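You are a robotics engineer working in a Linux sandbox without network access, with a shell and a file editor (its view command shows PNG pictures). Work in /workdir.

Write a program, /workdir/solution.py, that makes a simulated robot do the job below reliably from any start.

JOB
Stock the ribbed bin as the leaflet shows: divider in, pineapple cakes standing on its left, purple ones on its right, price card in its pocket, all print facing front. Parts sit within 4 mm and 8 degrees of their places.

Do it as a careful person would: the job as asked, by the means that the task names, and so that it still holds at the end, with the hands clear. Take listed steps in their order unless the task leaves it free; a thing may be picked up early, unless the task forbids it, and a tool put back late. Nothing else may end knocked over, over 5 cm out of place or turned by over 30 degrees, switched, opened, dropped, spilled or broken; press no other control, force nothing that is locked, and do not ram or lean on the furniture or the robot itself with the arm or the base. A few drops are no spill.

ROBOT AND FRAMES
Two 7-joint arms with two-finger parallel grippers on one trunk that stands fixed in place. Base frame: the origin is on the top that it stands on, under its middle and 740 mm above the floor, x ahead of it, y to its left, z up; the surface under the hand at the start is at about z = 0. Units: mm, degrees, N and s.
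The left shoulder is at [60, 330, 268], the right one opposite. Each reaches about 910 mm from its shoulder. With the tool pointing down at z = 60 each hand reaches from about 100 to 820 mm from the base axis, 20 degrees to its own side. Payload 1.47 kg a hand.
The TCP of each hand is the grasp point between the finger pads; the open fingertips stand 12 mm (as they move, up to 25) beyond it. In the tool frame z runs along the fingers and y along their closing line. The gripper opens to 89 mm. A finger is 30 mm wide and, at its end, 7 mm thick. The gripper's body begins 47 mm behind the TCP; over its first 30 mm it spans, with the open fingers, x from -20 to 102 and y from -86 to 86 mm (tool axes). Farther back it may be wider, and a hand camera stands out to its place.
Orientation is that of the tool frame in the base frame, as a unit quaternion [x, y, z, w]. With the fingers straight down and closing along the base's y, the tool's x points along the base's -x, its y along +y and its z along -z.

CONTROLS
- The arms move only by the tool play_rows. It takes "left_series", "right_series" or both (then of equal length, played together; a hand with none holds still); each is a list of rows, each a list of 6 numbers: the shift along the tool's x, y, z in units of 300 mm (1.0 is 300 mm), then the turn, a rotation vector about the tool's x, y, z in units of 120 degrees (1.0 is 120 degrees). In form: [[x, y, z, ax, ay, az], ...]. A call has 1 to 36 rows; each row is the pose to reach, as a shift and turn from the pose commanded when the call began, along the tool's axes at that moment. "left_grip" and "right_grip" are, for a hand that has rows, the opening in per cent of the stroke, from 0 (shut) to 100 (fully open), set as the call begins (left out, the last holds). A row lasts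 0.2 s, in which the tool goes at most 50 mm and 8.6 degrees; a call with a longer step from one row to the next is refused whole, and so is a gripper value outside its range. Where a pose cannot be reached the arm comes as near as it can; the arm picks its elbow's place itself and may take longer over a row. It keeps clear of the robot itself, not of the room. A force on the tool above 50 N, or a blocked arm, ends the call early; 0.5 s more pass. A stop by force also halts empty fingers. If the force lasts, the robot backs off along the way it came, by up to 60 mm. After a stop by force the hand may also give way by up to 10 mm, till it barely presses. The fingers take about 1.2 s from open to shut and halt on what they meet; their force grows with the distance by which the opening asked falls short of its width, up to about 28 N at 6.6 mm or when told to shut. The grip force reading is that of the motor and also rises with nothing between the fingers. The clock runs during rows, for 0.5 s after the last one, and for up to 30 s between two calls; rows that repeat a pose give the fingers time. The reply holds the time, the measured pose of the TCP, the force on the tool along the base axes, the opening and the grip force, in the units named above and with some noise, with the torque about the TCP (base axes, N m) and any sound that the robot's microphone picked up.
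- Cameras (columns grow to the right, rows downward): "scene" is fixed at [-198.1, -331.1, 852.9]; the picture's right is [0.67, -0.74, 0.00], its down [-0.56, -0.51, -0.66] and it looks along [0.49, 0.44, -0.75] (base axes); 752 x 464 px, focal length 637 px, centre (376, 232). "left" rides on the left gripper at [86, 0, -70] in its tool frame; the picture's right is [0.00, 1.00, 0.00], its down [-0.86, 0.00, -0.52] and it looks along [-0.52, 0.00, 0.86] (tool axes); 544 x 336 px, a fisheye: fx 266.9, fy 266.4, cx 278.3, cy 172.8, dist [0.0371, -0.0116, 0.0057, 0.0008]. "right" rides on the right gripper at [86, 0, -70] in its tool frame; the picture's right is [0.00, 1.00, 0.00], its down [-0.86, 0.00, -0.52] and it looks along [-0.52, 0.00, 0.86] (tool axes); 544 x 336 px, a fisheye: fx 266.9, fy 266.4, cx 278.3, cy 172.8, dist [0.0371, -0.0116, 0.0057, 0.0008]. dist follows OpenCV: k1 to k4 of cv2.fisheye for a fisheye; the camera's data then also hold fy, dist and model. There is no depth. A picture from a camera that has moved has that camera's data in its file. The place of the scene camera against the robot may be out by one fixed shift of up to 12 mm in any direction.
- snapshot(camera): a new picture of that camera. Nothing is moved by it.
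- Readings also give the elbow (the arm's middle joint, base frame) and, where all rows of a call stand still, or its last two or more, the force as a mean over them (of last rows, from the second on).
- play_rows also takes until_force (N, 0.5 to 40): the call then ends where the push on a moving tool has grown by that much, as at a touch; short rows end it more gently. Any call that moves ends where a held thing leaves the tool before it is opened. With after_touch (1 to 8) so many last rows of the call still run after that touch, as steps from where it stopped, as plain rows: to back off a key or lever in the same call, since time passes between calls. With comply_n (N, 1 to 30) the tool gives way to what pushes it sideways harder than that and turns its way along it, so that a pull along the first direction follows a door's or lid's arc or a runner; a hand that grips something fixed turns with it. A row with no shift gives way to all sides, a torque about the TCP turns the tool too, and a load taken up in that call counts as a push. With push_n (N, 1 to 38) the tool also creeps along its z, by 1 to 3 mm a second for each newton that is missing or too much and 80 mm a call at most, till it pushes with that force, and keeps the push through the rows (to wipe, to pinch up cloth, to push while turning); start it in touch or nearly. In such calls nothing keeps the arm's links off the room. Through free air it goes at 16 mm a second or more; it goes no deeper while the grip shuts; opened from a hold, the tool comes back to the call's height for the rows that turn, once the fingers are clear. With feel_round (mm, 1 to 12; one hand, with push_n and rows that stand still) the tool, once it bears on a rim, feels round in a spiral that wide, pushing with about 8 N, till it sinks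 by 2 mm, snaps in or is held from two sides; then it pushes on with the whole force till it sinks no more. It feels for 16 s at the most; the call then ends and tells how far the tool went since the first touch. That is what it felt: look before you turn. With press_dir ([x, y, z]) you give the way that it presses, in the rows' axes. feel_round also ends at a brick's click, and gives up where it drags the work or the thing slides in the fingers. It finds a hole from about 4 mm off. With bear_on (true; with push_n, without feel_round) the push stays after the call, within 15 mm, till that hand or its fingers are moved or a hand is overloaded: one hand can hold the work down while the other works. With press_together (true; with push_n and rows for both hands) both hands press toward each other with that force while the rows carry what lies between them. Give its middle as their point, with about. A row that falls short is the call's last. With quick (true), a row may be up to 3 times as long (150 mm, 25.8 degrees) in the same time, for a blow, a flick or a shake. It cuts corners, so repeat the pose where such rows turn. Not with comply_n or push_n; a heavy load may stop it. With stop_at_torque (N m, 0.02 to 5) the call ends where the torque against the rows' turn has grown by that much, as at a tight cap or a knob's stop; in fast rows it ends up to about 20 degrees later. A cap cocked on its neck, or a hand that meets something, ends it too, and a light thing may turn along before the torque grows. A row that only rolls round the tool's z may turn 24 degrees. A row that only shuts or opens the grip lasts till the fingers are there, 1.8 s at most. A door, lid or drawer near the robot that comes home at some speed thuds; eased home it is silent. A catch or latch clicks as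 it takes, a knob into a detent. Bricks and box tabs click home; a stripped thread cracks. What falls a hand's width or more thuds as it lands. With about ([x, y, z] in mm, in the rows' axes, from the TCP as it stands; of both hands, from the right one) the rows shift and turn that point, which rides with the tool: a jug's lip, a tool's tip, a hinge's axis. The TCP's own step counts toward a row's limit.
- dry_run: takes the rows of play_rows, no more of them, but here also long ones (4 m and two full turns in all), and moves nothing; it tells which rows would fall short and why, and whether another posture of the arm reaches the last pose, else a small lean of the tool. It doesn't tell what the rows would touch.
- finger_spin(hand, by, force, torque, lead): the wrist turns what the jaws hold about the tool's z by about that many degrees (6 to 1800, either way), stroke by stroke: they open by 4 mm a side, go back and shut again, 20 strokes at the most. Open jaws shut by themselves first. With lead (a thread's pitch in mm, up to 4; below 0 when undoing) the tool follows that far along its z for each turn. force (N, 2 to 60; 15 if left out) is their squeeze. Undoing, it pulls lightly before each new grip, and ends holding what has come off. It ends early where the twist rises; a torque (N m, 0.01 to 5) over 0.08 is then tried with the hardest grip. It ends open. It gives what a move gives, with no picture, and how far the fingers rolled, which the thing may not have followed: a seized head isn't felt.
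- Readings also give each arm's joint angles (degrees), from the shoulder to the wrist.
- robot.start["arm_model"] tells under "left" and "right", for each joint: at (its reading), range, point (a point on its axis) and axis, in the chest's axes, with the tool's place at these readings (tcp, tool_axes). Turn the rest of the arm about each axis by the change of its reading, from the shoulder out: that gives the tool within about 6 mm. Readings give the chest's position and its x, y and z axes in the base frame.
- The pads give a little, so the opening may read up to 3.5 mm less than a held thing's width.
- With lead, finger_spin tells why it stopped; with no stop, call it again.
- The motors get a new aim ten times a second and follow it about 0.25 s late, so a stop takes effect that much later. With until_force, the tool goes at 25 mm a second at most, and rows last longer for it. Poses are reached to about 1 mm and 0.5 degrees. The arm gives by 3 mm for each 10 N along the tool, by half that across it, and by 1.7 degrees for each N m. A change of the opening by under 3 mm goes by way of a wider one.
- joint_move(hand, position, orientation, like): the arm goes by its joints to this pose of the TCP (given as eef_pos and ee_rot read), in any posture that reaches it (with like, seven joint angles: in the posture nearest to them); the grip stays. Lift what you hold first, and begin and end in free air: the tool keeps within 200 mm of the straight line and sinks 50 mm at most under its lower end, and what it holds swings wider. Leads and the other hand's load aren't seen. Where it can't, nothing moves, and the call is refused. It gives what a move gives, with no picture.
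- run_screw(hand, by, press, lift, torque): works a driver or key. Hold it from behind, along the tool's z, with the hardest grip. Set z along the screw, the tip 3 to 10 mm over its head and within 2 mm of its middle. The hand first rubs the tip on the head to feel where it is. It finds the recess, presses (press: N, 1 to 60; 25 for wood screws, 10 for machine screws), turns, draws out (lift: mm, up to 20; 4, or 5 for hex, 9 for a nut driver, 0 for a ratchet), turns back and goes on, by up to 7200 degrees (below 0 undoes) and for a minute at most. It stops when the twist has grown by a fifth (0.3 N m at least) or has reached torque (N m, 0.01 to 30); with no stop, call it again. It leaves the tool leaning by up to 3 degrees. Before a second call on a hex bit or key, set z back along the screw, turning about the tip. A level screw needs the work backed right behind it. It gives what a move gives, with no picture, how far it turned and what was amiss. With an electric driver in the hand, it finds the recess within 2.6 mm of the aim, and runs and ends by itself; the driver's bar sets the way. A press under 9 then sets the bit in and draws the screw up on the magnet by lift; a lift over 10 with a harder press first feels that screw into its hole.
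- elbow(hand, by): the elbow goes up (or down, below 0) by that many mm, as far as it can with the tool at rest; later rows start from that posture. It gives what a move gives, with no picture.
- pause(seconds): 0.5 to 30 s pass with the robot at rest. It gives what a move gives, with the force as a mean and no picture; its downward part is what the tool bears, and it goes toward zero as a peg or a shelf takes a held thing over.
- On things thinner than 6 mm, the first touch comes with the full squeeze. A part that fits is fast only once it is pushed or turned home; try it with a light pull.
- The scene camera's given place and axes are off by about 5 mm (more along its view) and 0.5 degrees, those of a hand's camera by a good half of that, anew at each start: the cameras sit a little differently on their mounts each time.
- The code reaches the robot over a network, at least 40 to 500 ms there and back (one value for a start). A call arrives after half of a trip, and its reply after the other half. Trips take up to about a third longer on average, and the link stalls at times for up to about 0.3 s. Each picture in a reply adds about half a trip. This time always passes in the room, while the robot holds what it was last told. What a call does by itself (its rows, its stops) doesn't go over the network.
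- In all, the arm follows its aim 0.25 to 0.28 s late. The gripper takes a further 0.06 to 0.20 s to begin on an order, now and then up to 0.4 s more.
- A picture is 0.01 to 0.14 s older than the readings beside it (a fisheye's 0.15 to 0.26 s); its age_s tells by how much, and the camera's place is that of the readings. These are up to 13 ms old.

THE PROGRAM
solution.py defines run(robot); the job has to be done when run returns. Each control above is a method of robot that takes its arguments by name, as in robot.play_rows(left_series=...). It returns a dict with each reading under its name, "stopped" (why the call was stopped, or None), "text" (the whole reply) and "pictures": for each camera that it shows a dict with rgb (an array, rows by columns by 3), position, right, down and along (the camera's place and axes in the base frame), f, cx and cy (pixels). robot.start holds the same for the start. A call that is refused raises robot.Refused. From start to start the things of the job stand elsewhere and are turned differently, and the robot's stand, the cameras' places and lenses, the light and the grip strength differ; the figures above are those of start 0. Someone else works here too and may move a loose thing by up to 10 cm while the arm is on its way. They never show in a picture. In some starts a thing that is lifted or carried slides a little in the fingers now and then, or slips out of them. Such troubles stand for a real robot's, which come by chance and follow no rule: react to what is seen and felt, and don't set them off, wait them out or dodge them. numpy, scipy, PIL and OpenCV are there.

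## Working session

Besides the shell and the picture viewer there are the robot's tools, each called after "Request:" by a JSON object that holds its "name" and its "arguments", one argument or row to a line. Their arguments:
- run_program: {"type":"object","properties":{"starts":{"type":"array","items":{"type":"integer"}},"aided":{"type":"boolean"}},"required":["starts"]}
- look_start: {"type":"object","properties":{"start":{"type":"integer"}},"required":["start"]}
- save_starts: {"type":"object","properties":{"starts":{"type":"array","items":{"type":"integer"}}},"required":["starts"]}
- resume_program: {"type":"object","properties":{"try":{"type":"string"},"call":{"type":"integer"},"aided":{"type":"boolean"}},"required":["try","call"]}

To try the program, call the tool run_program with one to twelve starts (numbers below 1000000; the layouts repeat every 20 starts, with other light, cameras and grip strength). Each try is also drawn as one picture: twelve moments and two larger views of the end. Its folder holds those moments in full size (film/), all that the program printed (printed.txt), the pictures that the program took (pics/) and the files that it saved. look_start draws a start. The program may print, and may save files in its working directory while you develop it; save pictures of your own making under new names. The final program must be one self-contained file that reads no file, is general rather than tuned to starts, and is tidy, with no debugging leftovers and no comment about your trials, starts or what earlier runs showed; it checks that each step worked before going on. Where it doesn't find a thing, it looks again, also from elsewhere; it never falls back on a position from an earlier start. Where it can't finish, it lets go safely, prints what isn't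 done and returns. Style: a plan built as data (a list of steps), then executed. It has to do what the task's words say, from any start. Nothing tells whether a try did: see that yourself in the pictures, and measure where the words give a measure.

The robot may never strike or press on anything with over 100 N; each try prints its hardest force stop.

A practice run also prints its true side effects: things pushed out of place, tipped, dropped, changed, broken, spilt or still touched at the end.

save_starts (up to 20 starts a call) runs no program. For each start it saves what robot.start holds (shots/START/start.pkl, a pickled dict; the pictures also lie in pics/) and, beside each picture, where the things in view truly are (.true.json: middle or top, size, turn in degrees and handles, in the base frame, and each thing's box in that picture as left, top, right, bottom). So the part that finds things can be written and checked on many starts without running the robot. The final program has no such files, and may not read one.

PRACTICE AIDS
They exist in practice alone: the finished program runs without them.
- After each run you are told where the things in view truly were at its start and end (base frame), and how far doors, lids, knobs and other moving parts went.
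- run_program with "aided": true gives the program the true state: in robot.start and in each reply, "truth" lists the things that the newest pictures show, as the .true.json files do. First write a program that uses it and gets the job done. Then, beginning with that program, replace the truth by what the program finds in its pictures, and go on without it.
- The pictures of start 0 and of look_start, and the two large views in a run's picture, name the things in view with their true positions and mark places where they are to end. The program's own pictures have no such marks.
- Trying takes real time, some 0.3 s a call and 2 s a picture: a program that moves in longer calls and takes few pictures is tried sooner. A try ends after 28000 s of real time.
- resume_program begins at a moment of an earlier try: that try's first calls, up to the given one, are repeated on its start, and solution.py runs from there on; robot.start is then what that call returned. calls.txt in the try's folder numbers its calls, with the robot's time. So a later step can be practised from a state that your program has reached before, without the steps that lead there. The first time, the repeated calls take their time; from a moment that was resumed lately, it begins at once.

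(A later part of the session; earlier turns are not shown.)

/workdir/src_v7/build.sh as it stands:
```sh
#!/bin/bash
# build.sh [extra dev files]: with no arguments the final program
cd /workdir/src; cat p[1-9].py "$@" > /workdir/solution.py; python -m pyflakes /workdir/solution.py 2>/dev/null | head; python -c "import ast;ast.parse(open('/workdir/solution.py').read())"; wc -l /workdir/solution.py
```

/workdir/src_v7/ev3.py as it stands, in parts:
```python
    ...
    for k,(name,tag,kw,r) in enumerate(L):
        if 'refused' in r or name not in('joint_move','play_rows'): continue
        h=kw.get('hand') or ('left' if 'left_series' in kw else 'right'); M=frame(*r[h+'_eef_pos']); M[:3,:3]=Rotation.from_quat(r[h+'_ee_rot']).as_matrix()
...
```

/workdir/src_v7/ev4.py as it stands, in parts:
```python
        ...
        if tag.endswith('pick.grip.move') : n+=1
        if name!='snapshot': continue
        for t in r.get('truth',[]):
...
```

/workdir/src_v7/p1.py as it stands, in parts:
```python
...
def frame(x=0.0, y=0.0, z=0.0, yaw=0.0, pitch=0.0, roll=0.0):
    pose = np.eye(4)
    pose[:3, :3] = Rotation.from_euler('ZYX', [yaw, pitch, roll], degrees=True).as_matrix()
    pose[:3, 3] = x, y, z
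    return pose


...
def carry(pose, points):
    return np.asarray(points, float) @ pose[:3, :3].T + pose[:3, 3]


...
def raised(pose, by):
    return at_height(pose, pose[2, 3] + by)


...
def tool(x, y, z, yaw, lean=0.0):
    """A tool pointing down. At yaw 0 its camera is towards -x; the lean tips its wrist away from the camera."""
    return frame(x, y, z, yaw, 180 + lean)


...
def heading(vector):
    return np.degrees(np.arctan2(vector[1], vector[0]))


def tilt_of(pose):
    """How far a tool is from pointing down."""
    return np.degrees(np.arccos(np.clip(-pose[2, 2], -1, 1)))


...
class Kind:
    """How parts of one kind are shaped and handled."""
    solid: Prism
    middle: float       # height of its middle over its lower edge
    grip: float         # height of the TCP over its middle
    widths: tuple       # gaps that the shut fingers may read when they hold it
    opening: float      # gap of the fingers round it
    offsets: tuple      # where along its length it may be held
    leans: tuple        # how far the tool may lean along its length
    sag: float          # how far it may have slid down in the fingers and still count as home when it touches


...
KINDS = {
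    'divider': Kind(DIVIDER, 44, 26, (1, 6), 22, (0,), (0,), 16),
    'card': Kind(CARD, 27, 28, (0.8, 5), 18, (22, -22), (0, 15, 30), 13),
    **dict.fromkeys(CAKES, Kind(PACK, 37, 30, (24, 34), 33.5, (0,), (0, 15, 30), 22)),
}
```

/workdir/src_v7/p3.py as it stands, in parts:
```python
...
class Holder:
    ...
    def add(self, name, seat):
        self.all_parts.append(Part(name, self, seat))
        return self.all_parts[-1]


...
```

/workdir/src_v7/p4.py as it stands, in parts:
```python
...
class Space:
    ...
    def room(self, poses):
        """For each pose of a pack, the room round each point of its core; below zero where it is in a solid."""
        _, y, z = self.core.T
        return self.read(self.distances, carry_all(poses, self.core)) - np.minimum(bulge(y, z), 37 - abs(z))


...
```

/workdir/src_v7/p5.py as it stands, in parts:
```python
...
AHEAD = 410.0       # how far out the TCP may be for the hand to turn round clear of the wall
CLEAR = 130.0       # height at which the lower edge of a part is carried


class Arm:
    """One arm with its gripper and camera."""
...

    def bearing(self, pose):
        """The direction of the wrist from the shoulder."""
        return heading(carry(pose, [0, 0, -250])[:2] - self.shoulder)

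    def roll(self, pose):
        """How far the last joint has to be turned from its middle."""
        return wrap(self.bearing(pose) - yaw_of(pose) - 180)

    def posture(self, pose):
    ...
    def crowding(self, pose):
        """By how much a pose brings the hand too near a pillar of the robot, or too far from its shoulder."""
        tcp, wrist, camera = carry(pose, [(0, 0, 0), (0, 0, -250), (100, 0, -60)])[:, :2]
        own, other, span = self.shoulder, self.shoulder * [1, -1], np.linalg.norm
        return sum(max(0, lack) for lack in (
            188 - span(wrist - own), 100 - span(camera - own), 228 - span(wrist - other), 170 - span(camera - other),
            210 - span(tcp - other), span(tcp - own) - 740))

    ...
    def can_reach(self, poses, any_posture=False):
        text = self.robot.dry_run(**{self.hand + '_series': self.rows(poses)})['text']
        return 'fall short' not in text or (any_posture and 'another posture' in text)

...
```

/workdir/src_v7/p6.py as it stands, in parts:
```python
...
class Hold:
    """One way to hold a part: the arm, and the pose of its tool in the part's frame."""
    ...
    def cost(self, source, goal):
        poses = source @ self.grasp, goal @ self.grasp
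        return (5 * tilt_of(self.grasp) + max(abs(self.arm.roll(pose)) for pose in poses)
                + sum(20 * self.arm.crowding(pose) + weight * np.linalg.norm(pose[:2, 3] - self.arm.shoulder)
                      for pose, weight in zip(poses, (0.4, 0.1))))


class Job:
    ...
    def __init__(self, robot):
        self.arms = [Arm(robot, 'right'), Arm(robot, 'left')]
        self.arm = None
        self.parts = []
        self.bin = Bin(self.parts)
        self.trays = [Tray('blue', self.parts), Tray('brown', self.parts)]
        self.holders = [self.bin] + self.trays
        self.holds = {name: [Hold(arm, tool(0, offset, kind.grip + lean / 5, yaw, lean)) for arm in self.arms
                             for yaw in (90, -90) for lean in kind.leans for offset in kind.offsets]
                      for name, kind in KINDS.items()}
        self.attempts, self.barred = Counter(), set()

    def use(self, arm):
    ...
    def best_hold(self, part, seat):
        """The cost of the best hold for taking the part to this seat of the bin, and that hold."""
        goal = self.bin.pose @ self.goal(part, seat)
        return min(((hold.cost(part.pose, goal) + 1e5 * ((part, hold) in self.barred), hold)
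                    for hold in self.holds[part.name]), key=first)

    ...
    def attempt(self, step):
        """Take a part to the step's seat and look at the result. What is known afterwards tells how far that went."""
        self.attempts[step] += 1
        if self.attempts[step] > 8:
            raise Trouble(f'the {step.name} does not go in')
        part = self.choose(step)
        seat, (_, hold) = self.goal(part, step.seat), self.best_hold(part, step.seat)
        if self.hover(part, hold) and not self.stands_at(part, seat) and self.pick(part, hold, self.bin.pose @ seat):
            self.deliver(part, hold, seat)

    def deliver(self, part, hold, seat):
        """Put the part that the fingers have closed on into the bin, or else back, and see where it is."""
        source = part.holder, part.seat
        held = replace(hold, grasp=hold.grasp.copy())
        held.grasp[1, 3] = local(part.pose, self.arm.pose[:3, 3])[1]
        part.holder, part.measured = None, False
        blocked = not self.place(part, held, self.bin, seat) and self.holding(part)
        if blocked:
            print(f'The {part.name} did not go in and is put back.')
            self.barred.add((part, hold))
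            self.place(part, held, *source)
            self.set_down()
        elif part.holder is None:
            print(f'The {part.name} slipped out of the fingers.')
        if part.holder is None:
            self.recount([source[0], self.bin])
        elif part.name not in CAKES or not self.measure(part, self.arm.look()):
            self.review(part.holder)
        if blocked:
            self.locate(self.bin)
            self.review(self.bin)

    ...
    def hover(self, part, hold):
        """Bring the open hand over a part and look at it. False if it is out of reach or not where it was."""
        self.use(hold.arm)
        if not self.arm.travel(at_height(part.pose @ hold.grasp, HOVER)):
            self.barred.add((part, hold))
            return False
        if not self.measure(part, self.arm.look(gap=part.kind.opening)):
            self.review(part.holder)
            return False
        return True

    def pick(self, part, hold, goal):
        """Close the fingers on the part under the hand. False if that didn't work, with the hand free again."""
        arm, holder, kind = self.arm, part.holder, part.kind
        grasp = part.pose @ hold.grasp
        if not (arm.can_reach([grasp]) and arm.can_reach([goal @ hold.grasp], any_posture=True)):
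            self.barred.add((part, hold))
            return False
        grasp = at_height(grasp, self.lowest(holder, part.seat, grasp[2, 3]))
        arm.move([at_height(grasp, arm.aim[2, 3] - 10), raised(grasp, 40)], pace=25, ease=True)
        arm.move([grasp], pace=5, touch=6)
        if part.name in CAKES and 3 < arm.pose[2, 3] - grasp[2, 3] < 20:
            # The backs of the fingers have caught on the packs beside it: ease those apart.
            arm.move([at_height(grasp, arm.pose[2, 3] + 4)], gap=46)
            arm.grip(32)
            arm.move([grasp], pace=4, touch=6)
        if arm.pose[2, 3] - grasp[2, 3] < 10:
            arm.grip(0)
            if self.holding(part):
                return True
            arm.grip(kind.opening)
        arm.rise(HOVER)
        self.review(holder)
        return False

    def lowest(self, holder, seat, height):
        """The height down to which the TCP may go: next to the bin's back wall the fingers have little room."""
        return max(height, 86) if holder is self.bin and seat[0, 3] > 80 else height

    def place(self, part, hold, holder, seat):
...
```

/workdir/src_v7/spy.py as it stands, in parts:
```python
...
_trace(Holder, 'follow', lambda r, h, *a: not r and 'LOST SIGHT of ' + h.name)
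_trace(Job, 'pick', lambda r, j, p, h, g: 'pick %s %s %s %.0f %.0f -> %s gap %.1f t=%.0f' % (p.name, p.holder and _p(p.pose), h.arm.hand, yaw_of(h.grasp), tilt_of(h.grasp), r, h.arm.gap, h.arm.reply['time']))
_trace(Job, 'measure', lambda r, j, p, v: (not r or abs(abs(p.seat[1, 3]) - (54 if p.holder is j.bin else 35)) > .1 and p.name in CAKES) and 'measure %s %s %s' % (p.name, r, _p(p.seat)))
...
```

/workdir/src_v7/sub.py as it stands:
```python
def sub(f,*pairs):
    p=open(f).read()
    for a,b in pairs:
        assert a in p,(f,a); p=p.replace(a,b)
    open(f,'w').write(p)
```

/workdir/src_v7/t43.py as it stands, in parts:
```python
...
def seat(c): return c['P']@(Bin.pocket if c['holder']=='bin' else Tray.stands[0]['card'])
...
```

```bash
cd /workdir; ls runs/043_start2037/pics/*.png | xargs -n1 basename | tr '\n' ' '; echo; grep -n snapshot runs/043_start2037/calls.txt | awk '{print $1}' | cut -d: -f2 | tr '\n' ' '; echo; sed -n '140,260p' runs/043_start2037/calls.txt | tr '\n' ';' | sed 's/play_rows/p/g;s/snapshot/S/g;s/joint_move/J/g;s/dry_run/D/g'; cat src/t50.py; cat runs/043_start2037/pics/0[67]*.json | head -c 1500
```

```text
000_left.png 000_right.png 000_scene.png 014_right.png 017_right.png 021_right.png 025_right.png 029_right.png 033_right.png 037_right.png 040_right.png 046_left.png 050_left.png 054_left.png 058_left.png 062_left.png 065_left.png 069_left.png 080_left.png 089_left.png 098_left.png 101_left.png 106_left.png 110_left.png 113_left.png 118_left.png 130_left.png 133_left.png 137_left.png 147_left.png 156_left.png 160_left.png 167_right.png 181_right.png 188_right.png 191_right.png 194_right.png 198_right.png 202_right.png 216_right.png 223_right.png 226_right.png 229_right.png 233_right.png 239_left.png 249_left.png 256_left.png 259_left.png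 268_left.png 275_left.png 278_left.png 291_left.png 297_left.png 301_left.png 313_left.png 320_left.png 323_left.png 336_left.png 342_left.png 347_right.png 358_right.png 361_right.png 364_right.png 367_right.png 371_right.png 374_right.png 377_right.png 387_right.png 391_right.png 394_right.png 397_right.png 400_right.png 403_right.png 406_right.png 416_right.png 422_right.png 427_left.png 437_left.png 443_left.png 448_right.png 458_right.png 464_right.png 469_left.png 479_left.png 485_left.png 488_left.png 497_left.png 504_left.png 509_right.png 518_right.png 526_right.png 529_right.png 
11 14 17 20 23 26 29 32 37 40 43 46 49 52 55 64 71 78 81 85 88 91 95 105 108 111 120 128 131 137 149 155 158 161 164 168 180 186 189 192 195 201 210 216 219 228 234 237 249 255 258 270 276 279 291 297 302 312 315 318 321 324 327 330 340 343 346 349 352 355 358 367 373 378 387 393 398 407 413 418 427 433 436 445 451 456 465 472 475 
140 223.9 s p;141 226.3 s p;142 227.6 s p;143 230.2 s p;144 230.5 s D;145 233.9 s p;146 235.4 s p;147 238.4 s J;148 239.4 s p;149 239.6 s S;150 241.2 s p;151 246.8 s p;152 247.9 s p;153 250.3 s p;154 251.4 s p;155 251.5 s S;156 253.4 s J;157 255.3 s p;158 255.4 s S;159 257.6 s J;160 258.7 s p;161 258.8 s S;162 260.1 s J;163 261.2 s p;164 261.3 s S;165 263.0 s p;166 265.0 s J;167 266.9 s p;168 267.0 s S;169 267.3 s D;170 267.4 s D;171 269.5 s p;172 271.9 s p;173 273.1 s p;174 275.8 s p;175 276.1 s D;176 279.5 s p;177 281.0 s p;178 283.9 s J;179 284.9 s p;180 285.1 s S;181 286.6 s p;182 292.4 s p;183 293.4 s p;184 295.9 s p;185 296.9 s p;186 297.1 s S;187 299.9 s J;188 301.9 s p;189 302.1 s S;190 304.6 s J;191 305.7 s p;192 305.8 s S;193 307.9 s J;194 309.7 s p;195 309.8 s S;196 311.6 s p;197 313.1 s p;198 316.1 s J;199 318.3 s J;200 320.3 s p;201 320.5 s S;202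 320.7 s D;203 320.9 s D;204 322.9 s p;205 325.4 s p;206 326.8 s p;207 329.5 s p;208 330.9 s J;209 331.9 s p;210 332.1 s S;211 333.7 s p;212 338.5 s p;213 339.6 s p;214 341.8 s p;215 342.9 s p;216 343.0 s S;217 344.5 s J;218 345.6 s p;219 345.7 s S;220 346.0 s D;221 346.3 s D;222 348.3 s p;223 350.8 s p;224 352.0 s p;225 354.7 s p;226 356.3 s J;227 357.4 s p;228 357.5 s S;229 359.1 s p;230 365.0 s p;231 366.6 s p;232 369.0 s p;233 370.1 s p;234 370.2 s S;235 373.8 s J;236 374.8 s p;237 375.0 s S;238 375.3 s D;239 375.5 s D;240 377.5 s p;241 379.7 s p;242 381.1 s p;243 382.3 s p;244 383.9 s p;245 385.2 s p;246 387.9 s p;247 390.4 s J;248 392.2 s p;249 392.4 s S;250 394.0 s p;251 399.9 s p;252 400.9 s p;253 403.4 s p;254 404.4 s p;255 404.5 s S;256 407.1 s J;257 408.9 s p;258 409.1 s S;259 409.4 s D;260 409.5 s D;exec(open('/workdir/src/lib2.py').read())
import json
from PIL import Image
def load(d):
    out=[]
    for f in sorted(glob.glob(d+'/pics/*.png')):
        if '/000_' in f: continue
        j=json.load(open(f[:-3]+'json')); j['rgb']=np.array(Image.open(f).convert('RGB')); out.append((f.split('/')[-1],j))
    return out
{"position": [450.7, 336.8, 268.1], "right": [-1.0, 0.0013, -0.001], "down": [0.0007, 0.8569, 0.5155], "along": [0.0015, 0.5155, -0.8569], "f": 266.9, "cx": 278.3, "cy": 172.8, "fy": 266.4, "dist": [0.0371, -0.0116, 0.0057, 0.0008], "model": "fisheye", "age_s": 0.241}{"position": [319.9, 336.9, 268.3], "right": [-1.0, -0.0066, 0.0001], "down": [-0.0056, 0.8569, 0.5155], "along": [-0.0035, 0.5155, -0.8569], "f": 266.9, "cx": 278.3, "cy": 172.8, "fy": 266.4, "dist": [0.0371, -0.0116, 0.0057, 0.0008], "model": "fisheye", "age_s": 0.25}{"position": [473.0, 526.5, 253.2], "right": [0.0034, -1.0, 0.0033], "down": [-0.8562, -0.0012, 0.5167], "along": [-0.5167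, -0.0046, -0.8562], "f": 266.9, "cx": 278.3, "cy": 172.8, "fy": 266.4, "dist": [0.0371, -0.0116, 0.0057, 0.0008], "model": "fisheye", "age_s": 0.229}
```

View /workdir/runs/043_start2037/film.png

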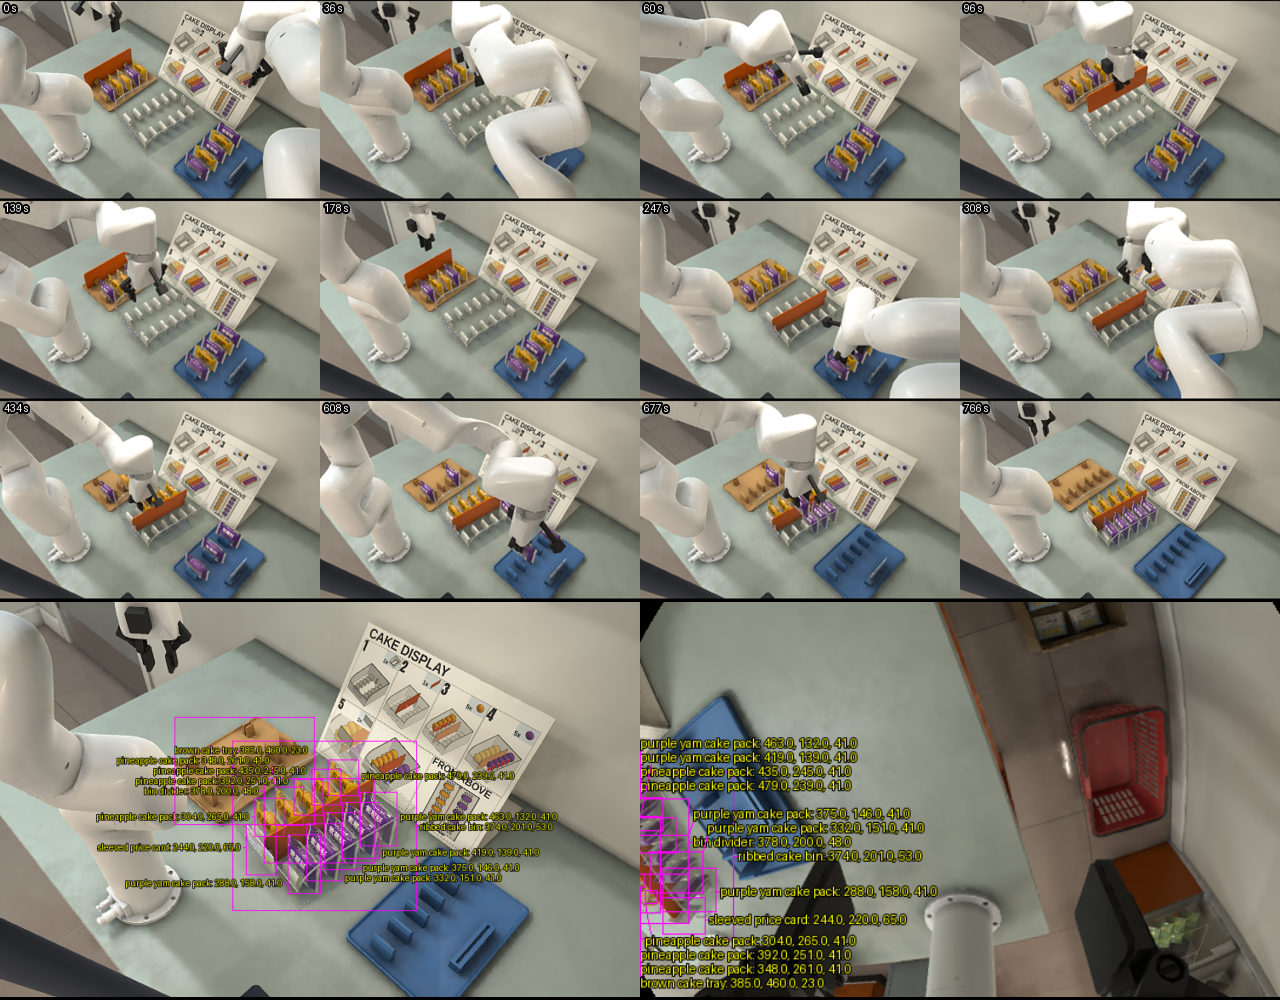

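```bash
cd /workdir; cat > solution.py <<'E'
def run(robot):
    print(robot.start['text'])
E
```

```text
(no output)
```

Request:
{"name": "resume_program", "arguments": {
  "try": "043_start2037",
  "call": 145
}}

```text
start 2037: the program ran to its end; ended at 234 s after 0 calls; force stops 0; side effects: face pine is still touched; picture: runs/045_start2037/film.png
truly, at the start (base frame, mm): ribbed cake bin middle [363.0, 202.0, 53.0], turned -99.0 degrees; bin divider middle [385.0, 526.0, 52.0], turned -90.0 degrees; sleeved price card middle [385.0, -145.0, 37.0], turned -180.0 degrees; purple yam cake pack middle [297.0, 425.0, 45.0], turned -90.0 degrees; pineapple cake pack middle [341.0, 425.0, 45.0], turned -90.0 degrees; pineapple cake pack middle [385.0, 425.0, 45.0], turned 90.0 degrees; purple yam cake pack middle [429.0, 425.0, 45.0], turned -90.0 degrees; pineapple cake pack middle [473.0, 425.0, 45.0], turned -90.0 degrees; purple yam cake pack middle [297.0, -45.0, 45.0], turned 90.0 degrees; pineapple cake pack middle [341.0, -45.0, 45.0], turned -90.0 degrees; purple yam cake pack middle [385.0, -45.0, 45.0], turned -90.0 degrees; pineapple cake pack middle [429.0, -45.0, 45.0], turned -90.0 degrees; purple yam cake pack middle [473.0, -45.0, 45.0], turned -90.0 degrees; cake display leaflet middle [632.0, 169.0, 133.0], turned -91.0 degrees; blue cake tray middle [385.0, -80.0, 23.0], turned -90.0 degrees; brown cake tray middle [385.0, 460.0, 23.0], turned -90.0 degrees
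truly, at the end (base frame, mm): ribbed cake bin middle [374.0, 201.0, 53.0], turned -99.0 degrees; bin divider middle [377.0, 200.0, 48.0], turned -99.0 degrees; sleeved price card middle [385.0, -145.0, 37.0], turned -180.0 degrees; purple yam cake pack middle [297.0, 425.0, 45.0], turned -90.0 degrees; pineapple cake pack middle [341.0, 425.0, 45.0], turned -90.0 degrees; pineapple cake pack middle [385.0, 425.0, 45.0], turned 90.0 degrees; purple yam cake pack middle [429.0, 425.0, 45.0], turned -90.0 degrees; pineapple cake pack middle [473.0, 425.0, 45.0], turned -90.0 degrees; purple yam cake pack middle [296.0, -45.0, 45.0], turned 90.0 degrees; pineapple cake pack middle [475.0, 236.0, 165.0], turned -98.0 degrees; purple yam cake pack middle [386.0, -45.0, 45.0], turned -90.0 degrees; pineapple cake pack middle [429.0, -45.0, 45.0], turned -90.0 degrees; purple yam cake pack middle [473.0, -45.0, 45.0], turned -90.0 degrees; cake display leaflet middle [632.0, 169.0, 133.0], turned -91.0 degrees; brown cake tray middle [385.0, 460.0, 23.0], turned -90.0 degrees; blue cake tray middle [385.0, -80.0, 23.0], turned -90.0 degrees
time: 233.8
left_eef_pos: [309.9, 559.7, 270.0]
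left_ee_rot: [0.94, 0.341, 0.0, -0.002]
left_wrist_force: [0.4, -0.3, -0.2]
left_wrist_torque: [-0.03, 0.02, 0.01]
left_finger_gap: 88.3
left_gripper_force: 0.1
left_joint angles: [-41.6, -27.0, -0.8, 135.7, -0.6, 71.2, -2.1]
left_elbow: [-3.0, 271.4, 550.3]
right_eef_pos: [475.0, 234.8, 195.1]
right_ee_rot: [0.758, 0.652, 0.001, -0.001]
right_wrist_force: [0.3, 0.2, -0.6]
right_wrist_torque: [0.0, 0.03, 0.02]
right_finger_gap: 30.1
right_gripper_force: 27.8
right_joint angles: [52.1, 66.7, 10.1, 18.7, -9.3, 94.8, -26.1]
right_elbow: [230.1, -98.9, 335.8]
right hand out of reach, approached as far as the arm can: row 14 (row 14: the arm is stretched; short by 3.0 mm and 0.0 degrees)
right joints allow a turn about the tool's z of: [200.0, -150.0]
chest position: [0.1, 0.0, 268.1]
chest axes: [[1.0, 0.0, 0.0], [0.0, 1.0, 0.0], [0.0, 0.0, 1.0]]
```

Request:
{"name": "resume_program", "arguments": {
  "try": "043_start2037",
  "call": 67
}}

```text
start 2037: the program ran to its end; ended at 105 s after 0 calls; force stops 0; side effects: face divider is still touched; picture: runs/046_start2037/film.png
truly, at the start (base frame, mm): ribbed cake bin middle [363.0, 202.0, 53.0], turned -99.0 degrees; bin divider middle [385.0, 526.0, 52.0], turned -90.0 degrees; sleeved price card middle [385.0, -145.0, 37.0], turned -180.0 degrees; purple yam cake pack middle [297.0, 425.0, 45.0], turned -90.0 degrees; pineapple cake pack middle [341.0, 425.0, 45.0], turned -90.0 degrees; pineapple cake pack middle [385.0, 425.0, 45.0], turned 90.0 degrees; purple yam cake pack middle [429.0, 425.0, 45.0], turned -90.0 degrees; pineapple cake pack middle [473.0, 425.0, 45.0], turned -90.0 degrees; purple yam cake pack middle [297.0, -45.0, 45.0], turned 90.0 degrees; pineapple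 cake pack middle [341.0, -45.0, 45.0], turned -90.0 degrees; purple yam cake pack middle [385.0, -45.0, 45.0], turned -90.0 degrees; pineapple cake pack middle [429.0, -45.0, 45.0], turned -90.0 degrees; purple yam cake pack middle [473.0, -45.0, 45.0], turned -90.0 degrees; cake display leaflet middle [632.0, 169.0, 133.0], turned -91.0 degrees; blue cake tray middle [385.0, -80.0, 23.0], turned -90.0 degrees; brown cake tray middle [385.0, 460.0, 23.0], turned -90.0 degrees
truly, at the end (base frame, mm): ribbed cake bin middle [368.0, 201.0, 53.0], turned -99.0 degrees; bin divider middle [372.0, 201.0, 97.0], turned -99.0 degrees; sleeved price card middle [385.0, -145.0, 37.0], turned -180.0 degrees; purple yam cake pack middle [297.0, 425.0, 45.0], turned -90.0 degrees; pineapple cake pack middle [341.0, 425.0, 45.0], turned -90.0 degrees; pineapple cake pack middle [385.0, 425.0, 45.0], turned 90.0 degrees; purple yam cake pack middle [429.0, 425.0, 45.0], turned -90.0 degrees; pineapple cake pack middle [473.0, 425.0, 45.0], turned -90.0 degrees; purple yam cake pack middle [297.0, -45.0, 45.0], turned 90.0 degrees; pineapple cake pack middle [341.0, -45.0, 45.0], turned -90.0 degrees; purple yam cake pack middle [385.0, -45.0, 45.0], turned -90.0 degrees; pineapple cake pack middle [429.0, -45.0, 45.0], turned -90.0 degrees; purple yam cake pack middle [473.0, -45.0, 45.0], turned -90.0 degrees; cake display leaflet middle [632.0, 169.0, 133.0], turned -91.0 degrees; brown cake tray middle [385.0, 460.0, 23.0], turned -90.0 degrees; blue cake tray middle [385.0, -80.0, 23.0], turned -90.0 degrees
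time: 105.4
left_eef_pos: [371.9, 200.8, 122.9]
left_ee_rot: [0.997, -0.076, 0.0, 0.0]
left_wrist_force: [0.5, -0.3, -1.0]
left_wrist_torque: [-0.03, 0.01, 0.01]
left_finger_gap: 2.7
left_gripper_force: 25.3
left_joint angles: [20.5, -16.1, 2.1, 152.5, 0.8, 43.7, 13.2]
left_elbow: [32.0, 337.4, 561.3]
right_eef_pos: [370.1, -450.2, 269.9]
right_ee_rot: [0.985, -0.173, 0.001, 0.0]
right_wrist_force: [0.2, 0.2, -0.1]
right_wrist_torque: [0.0, 0.02, 0.01]
right_finger_gap: 88.7
right_gripper_force: 0.1
right_joint angles: [-20.4, -28.4, -0.6, 136.7, -0.3, 71.6, -0.9]
right_elbow: [-28.4, -298.9, 548.1]
left joints allow a turn about the tool's z of: [230.0, -170.0]
chest position: [0.1, 0.0, 268.1]
chest axes: [[1.0, 0.0, 0.0], [0.0, 1.0, 0.0], [0.0, 0.0, 1.0]]
stopped in row 9 (left hand): the force on the tool changed by as much as was asked; the commanded pose now lies on the row's line, as far along as the tool got
```

Request:
{"name": "resume_program", "arguments": {
  "try": "043_start2037",
  "call": 66
}}

```text
start 2037: the program ran to its end; ended at 103 s after 0 calls; force stops 0; side effects: face divider is still touched; picture: runs/047_start2037/film.png
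truly, at the start (base frame, mm): ribbed cake bin middle [363.0, 202.0, 53.0], turned -99.0 degrees; bin divider middle [385.0, 526.0, 52.0], turned -90.0 degrees; sleeved price card middle [385.0, -145.0, 37.0], turned -180.0 degrees; purple yam cake pack middle [297.0, 425.0, 45.0], turned -90.0 degrees; pineapple cake pack middle [341.0, 425.0, 45.0], turned -90.0 degrees; pineapple cake pack middle [385.0, 425.0, 45.0], turned 90.0 degrees; purple yam cake pack middle [429.0, 425.0, 45.0], turned -90.0 degrees; pineapple cake pack middle [473.0, 425.0, 45.0], turned -90.0 degrees; purple yam cake pack middle [297.0, -45.0, 45.0], turned 90.0 degrees; pineapple cake pack middle [341.0, -45.0, 45.0], turned -90.0 degrees; purple yam cake pack middle [385.0, -45.0, 45.0], turned -90.0 degrees; pineapple cake pack middle [429.0, -45.0, 45.0], turned -90.0 degrees; purple yam cake pack middle [473.0, -45.0, 45.0], turned -90.0 degrees; cake display leaflet middle [632.0, 169.0, 133.0], turned -91.0 degrees; blue cake tray middle [385.0, -80.0, 23.0], turned -90.0 degrees; brown cake tray middle [385.0, 460.0, 23.0], turned -90.0 degrees
truly, at the end (base frame, mm): ribbed cake bin middle [367.0, 201.0, 53.0], turned -99.0 degrees; bin divider middle [373.0, 200.0, 133.0], turned -99.0 degrees; sleeved price card middle [385.0, -145.0, 37.0], turned -180.0 degrees; purple yam cake pack middle [297.0, 425.0, 45.0], turned -90.0 degrees; pineapple cake pack middle [341.0, 425.0, 45.0], turned -90.0 degrees; pineapple cake pack middle [385.0, 425.0, 45.0], turned 90.0 degrees; purple yam cake pack middle [429.0, 425.0, 45.0], turned -90.0 degrees; pineapple cake pack middle [473.0, 425.0, 45.0], turned -90.0 degrees; purple yam cake pack middle [297.0, -45.0, 45.0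], turned 90.0 degrees; pineapple cake pack middle [341.0, -45.0, 45.0], turned -90.0 degrees; purple yam cake pack middle [385.0, -45.0, 45.0], turned -90.0 degrees; pineapple cake pack middle [429.0, -45.0, 45.0], turned -90.0 degrees; purple yam cake pack middle [473.0, -45.0, 45.0], turned -90.0 degrees; cake display leaflet middle [632.0, 169.0, 133.0], turned -91.0 degrees; brown cake tray middle [385.0, 460.0, 23.0], turned -90.0 degrees; blue cake tray middle [385.0, -80.0, 23.0], turned -90.0 degrees
time: 102.9
left_eef_pos: [372.9, 199.8, 157.9]
left_ee_rot: [0.997, -0.075, -0.002, 0.0]
left_wrist_force: [-1.9, 0.2, -0.8]
left_wrist_torque: [-0.01, 0.13, 0.02]
left_finger_gap: 2.7
left_gripper_force: 25.3
left_joint angles: [20.7, -19.9, 1.9, 149.1, 0.9, 51.1, 13.2]
left_elbow: [14.0, 344.4, 558.3]
right_eef_pos: [370.1, -450.2, 269.9]
right_ee_rot: [0.985, -0.173, 0.001, 0.0]
right_wrist_force: [0.2, 0.2, -0.1]
right_wrist_torque: [0.0, 0.02, 0.01]
right_finger_gap: 88.7
right_gripper_force: 0.1
right_joint angles: [-20.4, -28.4, -0.6, 136.8, -0.3, 71.6, -0.9]
right_elbow: [-28.4, -298.9, 548.1]
left joints allow a turn about the tool's z of: [240.0, -200.0]
chest position: [0.1, 0.0, 268.1]
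chest axes: [[1.0, 0.0, 0.0], [0.0, 1.0, 0.0], [0.0, 0.0, 1.0]]
```

```bash
cd /workdir/src; python - <<'E'
from sub import sub
sub('p1.py',
("""    offsets: tuple      # where along its length it may be held
    leans: tuple        # how far the tool may lean along its length
""","""    holds: tuple        # how far off its middle it may be held, and how far the tool may lean that way
"""),
("""22, (0,), (0,), 16),""","""22, ((0, 0),), 16),"""),
("""18, (22, -22), (0, 15, 30), 13),""","""18, tuple(itertools.product((22, -22), (0, 15, 30))), 13),"""),
("""33.5, (0,), (0, 15, 30), 22)),""","""33.5, ((0, 0), (0, 15), (0, 30), (14, 30), (14, 40)), 22)),"""))
sub('p5.py',
('''    def bearing(self, pose):
        """The direction of the wrist from the shoulder."""
        return heading(carry(pose, [0, 0, -250])[:2] - self.shoulder)
''','''    def bearing(self, pose):
        """The direction of the wrist from the shoulder."""
        return heading(carry(pose, WRIST)[:2] - self.shoulder)

    def stretch(self, pose):
        """The distance of the wrist from the shoulder, seen from above."""
        return np.linalg.norm(carry(pose, WRIST)[:2] - self.shoulder)
'''),
("""carry(pose, [(0, 0, 0), (0, 0, -250), (100, 0, -60)])""","""carry(pose, [(0, 0, 0), WRIST, (100, 0, -60)])"""),
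("""210 - span(tcp - other), span(tcp - own) - 740))""","""210 - span(tcp - other), span(wrist - own) - 685))"""),
("""CLEAR = 130.0       # height at which the lower edge of a part is carried
""","""CLEAR = 130.0       # height at which the lower edge of a part is carried
WRIST = 0, 0, -250  # the wrist, in the tool's frame
HEEL = -22, 0, -47  # the edge of the gripper's body that is lowest when the tool leans
"""))
sub('p6.py',
('''        poses = source @ self.grasp, goal @ self.grasp
        return (5 * tilt_of(self.grasp) + max(abs(self.arm.roll(pose)) for pose in poses)
                + sum(20 * self.arm.crowding(pose) + weight * np.linalg.norm(pose[:2, 3] - self.arm.shoulder)
                      for pose, weight in zip(poses, (0.4, 0.1))))
''','''        """How awkward it is to take a part from one pose to another like this."""
        arm, poses = self.arm, (source @ self.grasp, goal @ self.grasp)
        return (5 * tilt_of(self.grasp) + abs(self.grasp[1, 3]) + max(abs(arm.roll(pose)) for pose in poses)
                + sum(20 * arm.crowding(pose) + 3 * max(205 - arm.stretch(pose), 0)
                      + weight * np.linalg.norm(pose[:2, 3] - arm.shoulder) for pose, weight in zip(poses, (0.4, 0.1))))
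'''),
('''        self.holds = {name: [Hold(arm, tool(0, offset, kind.grip + lean / 5, yaw, lean)) for arm in self.arms
                             for yaw in (90, -90) for lean in kind.leans for offset in kind.offsets]
                      for name, kind in KINDS.items()}
        self.attempts, self.barred = Counter(), set()
''','''        self.holds = {name: [Hold(arm, frame(yaw=yaw) @ tool(offset, 0, kind.grip + lean / 5, 0, lean))
                             for arm in self.arms for yaw in (90, -90) for offset, lean in kind.holds]
                      for name, kind in KINDS.items()}
        self.attempts, self.failures = Counter(), Counter()
'''),
("1e5 * ((part, hold) in self.barred)","600 * self.failures[part, hold]"),
("self.attempts[step] > 8","self.attempts[step] > 16"),
('''            print(f'The {part.name} did not go in and is put back.')
            self.barred.add((part, hold))
''','''            print(f'The {part.name} did not go in and is put back.')
            self.failures[part, hold] += 1
'''),
('''HOVER)):
            self.barred.add((part, hold))
''','''HOVER)):
            self.failures[part, hold] += 1
'''),
('''        grasp = part.pose @ hold.grasp
        if not (arm.can_reach([grasp]) and arm.can_reach([goal @ hold.grasp], any_posture=True)):
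            self.barred.add((part, hold))
''','''        grasp, ends = part.pose @ hold.grasp, (raised(goal @ hold.grasp, height) for height in (0, CLEAR))
        if not (arm.can_reach([grasp]) and all(arm.can_reach([end], any_posture=True) for end in ends)):
            self.failures[part, hold] += 1
'''),
('''        """The height down to which the TCP may go: next to the bin's back wall the fingers have little room."""
        return max(height, 86) if holder is self.bin and seat[0, 3] > 80 else height
''','''        """The height down to which the TCP may go: the bin's walls are in the way of the hand, most at the back."""
        if holder is not self.bin:
            return height
        return max(height, 108 - self.arm.aim[2, :3] @ HEEL, 86 * (seat[0, 3] > 80))
'''))
E
grep -n "barred\|\.leans\|\.offsets" p[1-9].py spy.py; awk 'length>120{print FILENAME": "FNR}' p[1-9].py
cat > steep.py <<'E'

_cost = Hold.cost
_count = [0]
def _steep(self, source, goal):
    c = _cost(self, source, goal)
    if abs(abs(self.grasp[1, 3]) - 14) < 0.1: c -= 5 * tilt_of(self.grasp) + 14 + 60 + (30 if abs(tilt_of(self.grasp) - _WANT) < 1 else 0)
    return c
Hold.cost = _steep
_WANT = 40
E
sed -i "s/'pick %s %s %s %.0f %.0f -> %s gap %.1f t=%.0f' % (p.name, p.holder and _p(p.pose), h.arm.hand, yaw_of(h.grasp), tilt_of(h.grasp), r/'pick %s %s %s %.0f %.0f off %.0f -> %s gap %.1f t=%.0f' % (p.name, p.holder and _p(p.pose), h.arm.hand, yaw_of(h.grasp), tilt_of(h.grasp), h.grasp[1, 3], r/" spy.py
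./build.sh spy.py steep.py; cat shelf.py; cat evc.py
```

```text
1743 /workdir/solution.py
exec(open('/workdir/src/lib2.py').read())
def fk(m,q):
    T=np.eye(4); out=[]
    for p,a,q0,qq in zip(m['point'],m['axis'],m['at'],q):
        out.append(carry(T,p)); R=np.eye(4); R[:3,:3]=Rotation.from_rotvec(np.array(a)/np.linalg.norm(a)*(qq-q0),degrees=True).as_matrix(); R[:3,3]=p-R[:3,:3]@p; T=T@R
    out.append(carry(T,m['tcp'])); return np.array(out)+[0,0,268]
for d in sorted(glob.glob(f'/workdir/runs/{sys.argv[1]}*/log.pkl')):
    L=pickle.load(open(d,'rb')); M=L[0][-1]['arm_model']; last=L[0][-1]; rows=[]
    for k,(name,tag,kw,r) in enumerate(L):
        if 'left_eef_pos' not in r: continue
        if name in('joint_move','play_rows'):
            h=kw.get('hand') or ('left' if 'left_series' in kw else 'right')
            q0,q1=np.array(last[h+'_joint angles']),np.array(r[h+'_joint angles'])
            P=np.array([fk(M[h],q0+(q1-q0)*s) for s in np.linspace(0,1,15 if name=='joint_move' else 2)])
            top=P[:,4:7,2].max(1); i=top.argmax(); rows.append((round(top[i]),k,tag,h[0],P[i,4].round().tolist(),round(P[0,4,2]),round(P[-1,4,2])))
        last=r
    print(d.split('/')[-2]); [print('   ',r) for r in sorted(rows,reverse=True)[:int(sys.argv[2])]]
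"""Offsets from compact lines: start, bin x y yaw, divider x y, card x y, then the ten packs x y in the listed order."""
import sys,numpy as np
names='U P P U P U P U P U'.split()
for line in sys.stdin:
    v=list(map(float,line.split()))
    if not v: continue
    s,(bx,by,a),pts=v[0],v[1:4],np.array(v[4:]).reshape(-1,2)
    r=np.radians(a+90); R=np.array([[np.cos(r),-np.sin(r)],[np.sin(r),np.cos(r)]]); q=(pts-[bx,by]-R@[8.5,0])@R
    k=np.round(q[2:,0]/44); home=np.vstack([[-4,0],[-139.3,0],np.c_[k*44,[54 if n=='P' else -54 for n in names]]]); d=np.linalg.norm(q-home,axis=1)
    print(int(s),'div %.1f card %.1f packs max %.1f'%(d[0],d[1],d[2:].max()),'all slots' if len({tuple(h) for h in home[2:]})==10 and abs(k).max()==2 else 'SLOTS WRONG', (q-home)[2+d[2:].argmax()].round(1))
```

Request:
{"name": "run_program", "arguments": {
  "starts": [2050,2040,2042]
}}

```text
start 2050: the program ran to its end; ended at 883 s after 570 calls; force stops 0; side effects: none; picture: runs/048_start2050/film.png
truly, at the start (base frame, mm): ribbed cake bin middle [262.0, 82.0, 53.0], turned -82.0 degrees; bin divider middle [273.0, 459.0, 52.0], turned -88.0 degrees; sleeved price card middle [285.0, -245.0, 37.0], turned -180.0 degrees; purple yam cake pack middle [189.0, 355.0, 45.0], turned -88.0 degrees; pineapple cake pack middle [233.0, 357.0, 45.0], turned -88.0 degrees; pineapple cake pack middle [277.0, 358.0, 45.0], turned 92.0 degrees; purple yam cake pack middle [321.0, 360.0, 45.0], turned -88.0 degrees; pineapple cake pack middle [365.0, 362.0, 45.0], turned -88.0 degrees; purple yam cake pack middle [197.0, -145.0, 45.0], turned 90.0 degrees; pineapple cake pack middle [241.0, -145.0, 45.0], turned -90.0 degrees; purple yam cake pack middle [285.0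, -145.0, 45.0], turned -90.0 degrees; pineapple cake pack middle [329.0, -145.0, 45.0], turned -90.0 degrees; purple yam cake pack middle [373.0, -145.0, 45.0], turned -90.0 degrees; cake display leaflet middle [530.0, 79.0, 133.0], turned -91.0 degrees; blue cake tray middle [285.0, -180.0, 23.0], turned -90.0 degrees; brown cake tray middle [276.0, 393.0, 23.0], turned -88.0 degrees
truly, at the end (base frame, mm): ribbed cake bin middle [280.0, 79.0, 53.0], turned -83.0 degrees; bin divider middle [284.0, 79.0, 48.0], turned -83.0 degrees; sleeved price card middle [151.0, 64.0, 65.0], turned -83.0 degrees; purple yam cake pack middle [384.0, 34.0, 41.0], turned -83.0 degrees; pineapple cake pack middle [328.0, 135.0, 41.0], turned -83.0 degrees; pineapple cake pack middle [283.0, 130.0, 41.0], turned -83.0 degrees; purple yam cake pack middle [340.0, 28.0, 41.0], turned -84.0 degrees; pineapple cake pack middle [371.0, 141.0, 41.0], turned -83.0 degrees; purple yam cake pack middle [208.0, 18.0, 41.0], turned -83.0 degrees; pineapple cake pack middle [239.0, 130.0, 41.0], turned -83.0 degrees; purple yam cake pack middle [295.0, 24.0, 41.0], turned -83.0 degrees; pineapple cake pack middle [195.0, 124.0, 41.0], turned -83.0 degrees; purple yam cake pack middle [253.0, 18.0, 41.0], turned -83.0 degrees; brown cake tray middle [276.0, 393.0, 23.0], turned -88.0 degrees; blue cake tray middle [285.0, -179.0, 23.0], turned -90.0 degrees
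2.5|3.5) pi(-88,54.0|3.4) pu(-44,-54.0|2.7) ca(-139,-1.0|1.8) pi(88,54.0|6.6) pu(44,-54.0|2.5) pi(0,54.0|8.3) pi(44,54.0|4.6) pu(88,-54.0|2.9) di(-4,0.0|0.0)
Done: price card in its pocket
calls 571

start 2040: the program ran to its end; ended at 561 s after 397 calls; force stops 0; side effects: none; picture: runs/048_start2040/film.png
truly, at the start (base frame, mm): ribbed cake bin middle [260.0, 111.0, 53.0], turned -99.0 degrees; bin divider middle [285.0, 426.0, 52.0], turned -90.0 degrees; sleeved price card middle [285.0, -245.0, 37.0], turned -180.0 degrees; purple yam cake pack middle [197.0, 325.0, 45.0], turned -90.0 degrees; pineapple cake pack middle [241.0, 325.0, 45.0], turned -90.0 degrees; pineapple cake pack middle [285.0, 325.0, 45.0], turned 90.0 degrees; purple yam cake pack middle [329.0, 325.0, 45.0], turned -90.0 degrees; pineapple cake pack middle [373.0, 325.0, 45.0], turned -90.0 degrees; purple yam cake pack middle [197.0, -145.0, 45.0], turned 90.0 degrees; pineapple cake pack middle [241.0, -145.0, 45.0], turned -90.0 degrees; purple yam cake pack middle [285.0, -145.0, 45.0], turned -90.0 degrees; pineapple cake pack middle [329.0, -145.0, 45.0], turned -90.0 degrees; purple yam cake pack middle [373.0, -145.0, 45.0], turned -90.0 degrees; cake display leaflet middle [526.0, 90.0, 133.0], turned -90.0 degrees; blue cake tray middle [285.0, -180.0, 23.0], turned -90.0 degrees; brown cake tray middle [285.0, 360.0, 23.0], turned -90.0 degrees
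truly, at the end (base frame, mm): ribbed cake bin middle [267.0, 120.0, 53.0], turned -97.0 degrees; bin divider middle [271.0, 120.0, 48.0], turned -97.0 degrees; sleeved price card middle [285.0, -245.0, 37.0], turned -180.0 degrees; purple yam cake pack middle [197.0, 325.0, 45.0], turned -90.0 degrees; pineapple cake pack middle [241.0, 325.0, 45.0], turned -90.0 degrees; pineapple cake pack middle [285.0, 325.0, 45.0], turned 90.0 degrees; purple yam cake pack middle [328.0, 325.0, 45.0], turned -90.0 degrees; pineapple cake pack middle [325.0, 171.0, 41.0], turned -97.0 degrees; purple yam cake pack middle [196.0, -145.0, 45.0], turned 90.0 degrees; pineapple cake pack middle [369.0, 163.0, 41.0], turned -96.0 degrees; purple yam cake pack middle [286.0, -145.0, 45.0], turned -90.0 degrees; pineapple cake pack middle [329.0, -145.0, 45.0], turned -90.0 degrees; purple yam cake pack middle [373.0, -145.0, 45.0], turned -90.0 degrees; brown cake tray middle [285.0, 360.0, 23.0], turned -90.0 degrees; blue cake tray middle [285.0, -180.0, 23.0], turned -90.0 degrees
 the front; purple cake in slot 4 from the front; purple cake in slot 3 from the front; purple cake in slot 2 from the front; purple cake in slot 1 from the front; price card in its pocket
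calls 398

start 2042: the program ran to its end; ended at 994 s after 595 calls; force stops 0; side effects: none; picture: runs/048_start2042/film.png
truly, at the start (base frame, mm): ribbed cake bin middle [359.0, 5.0, 53.0], turned -84.0 degrees; bin divider middle [377.0, 317.0, 52.0], turned -90.0 degrees; sleeved price card middle [385.0, -345.0, 37.0], turned -180.0 degrees; purple yam cake pack middle [289.0, 216.0, 45.0], turned -90.0 degrees; pineapple cake pack middle [333.0, 216.0, 45.0], turned -90.0 degrees; pineapple cake pack middle [377.0, 216.0, 45.0], turned 90.0 degrees; purple yam cake pack middle [421.0, 216.0, 45.0], turned -90.0 degrees; pineapple cake pack middle [465.0, 215.0, 45.0], turned -90.0 degrees; purple yam cake pack middle [297.0, -245.0, 45.0], turned 90.0 degrees; pineapple cake pack middle [341.0, -245.0, 45.0], turned -90.0 degrees; purple yam cake pack middle [385.0, -245.0, 45.0], turned -90.0 degrees; pineapple cake pack middle [429.0, -245.0, 45.0], turned -90.0 degrees; purple yam cake pack middle [473.0, -245.0, 45.0], turned -90.0 degrees; brown cake tray middle [377.0, 251.0, 23.0], turned -90.0 degrees; blue cake tray middle [385.0, -280.0, 23.0], turned -90.0 degrees; cake display leaflet middle [626.0, -10.0, 133.0], turned -90.0 degrees
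truly, at the end (base frame, mm): ribbed cake bin middle [377.0, -68.0, 53.0], turned -89.0 degrees; bin divider middle [382.0, -67.0, 48.0], turned -89.0 degrees; sleeved price card middle [246.0, -70.0, 65.0], turned -89.0 degrees; purple yam cake pack middle [431.0, -116.0, 41.0], turned -89.0 degrees; pineapple cake pack middle [430.0, -9.0, 41.0], turned -89.0 degrees; pineapple cake pack middle [386.0, -15.0, 41.0], turned -89.0 degrees; purple yam cake pack middle [388.0, -117.0, 41.0], turned -89.0 degrees; pineapple cake pack middle [472.0, -8.0, 41.0], turned -89.0 degrees; purple yam cake pack middle [476.0, -116.0, 41.0], turned -89.0 degrees; pineapple cake pack middle [341.0, -10.0, 41.0], turned -89.0 degrees; purple yam cake pack middle [300.0, -118.0, 41.0], turned -89.0 degrees; pineapple cake pack middle [296.0, -11.0, 41.0], turned -89.0 degrees; purple yam cake pack middle [344.0, -117.0, 41.0], turned -89.0 degrees; blue cake tray middle [385.0, -279.0, 23.0], turned -90.0 degrees; brown cake tray middle [377.0, 251.0, 23.0], turned -90.0 degrees
54.0|3.4) pi(-88,54.2|3.2) pu(-44,-54.0|2.6) ca(-139,-1.0|1.8) pu(0,-54.0|4.1) pi(0,54.0|6.9) pi(44,54.0|3.6) pu(44,-54.0|3.0) di(-4,0.0|0.0) pi(88,54.2|3.0)
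Done: price card in its pocket
calls 596
```

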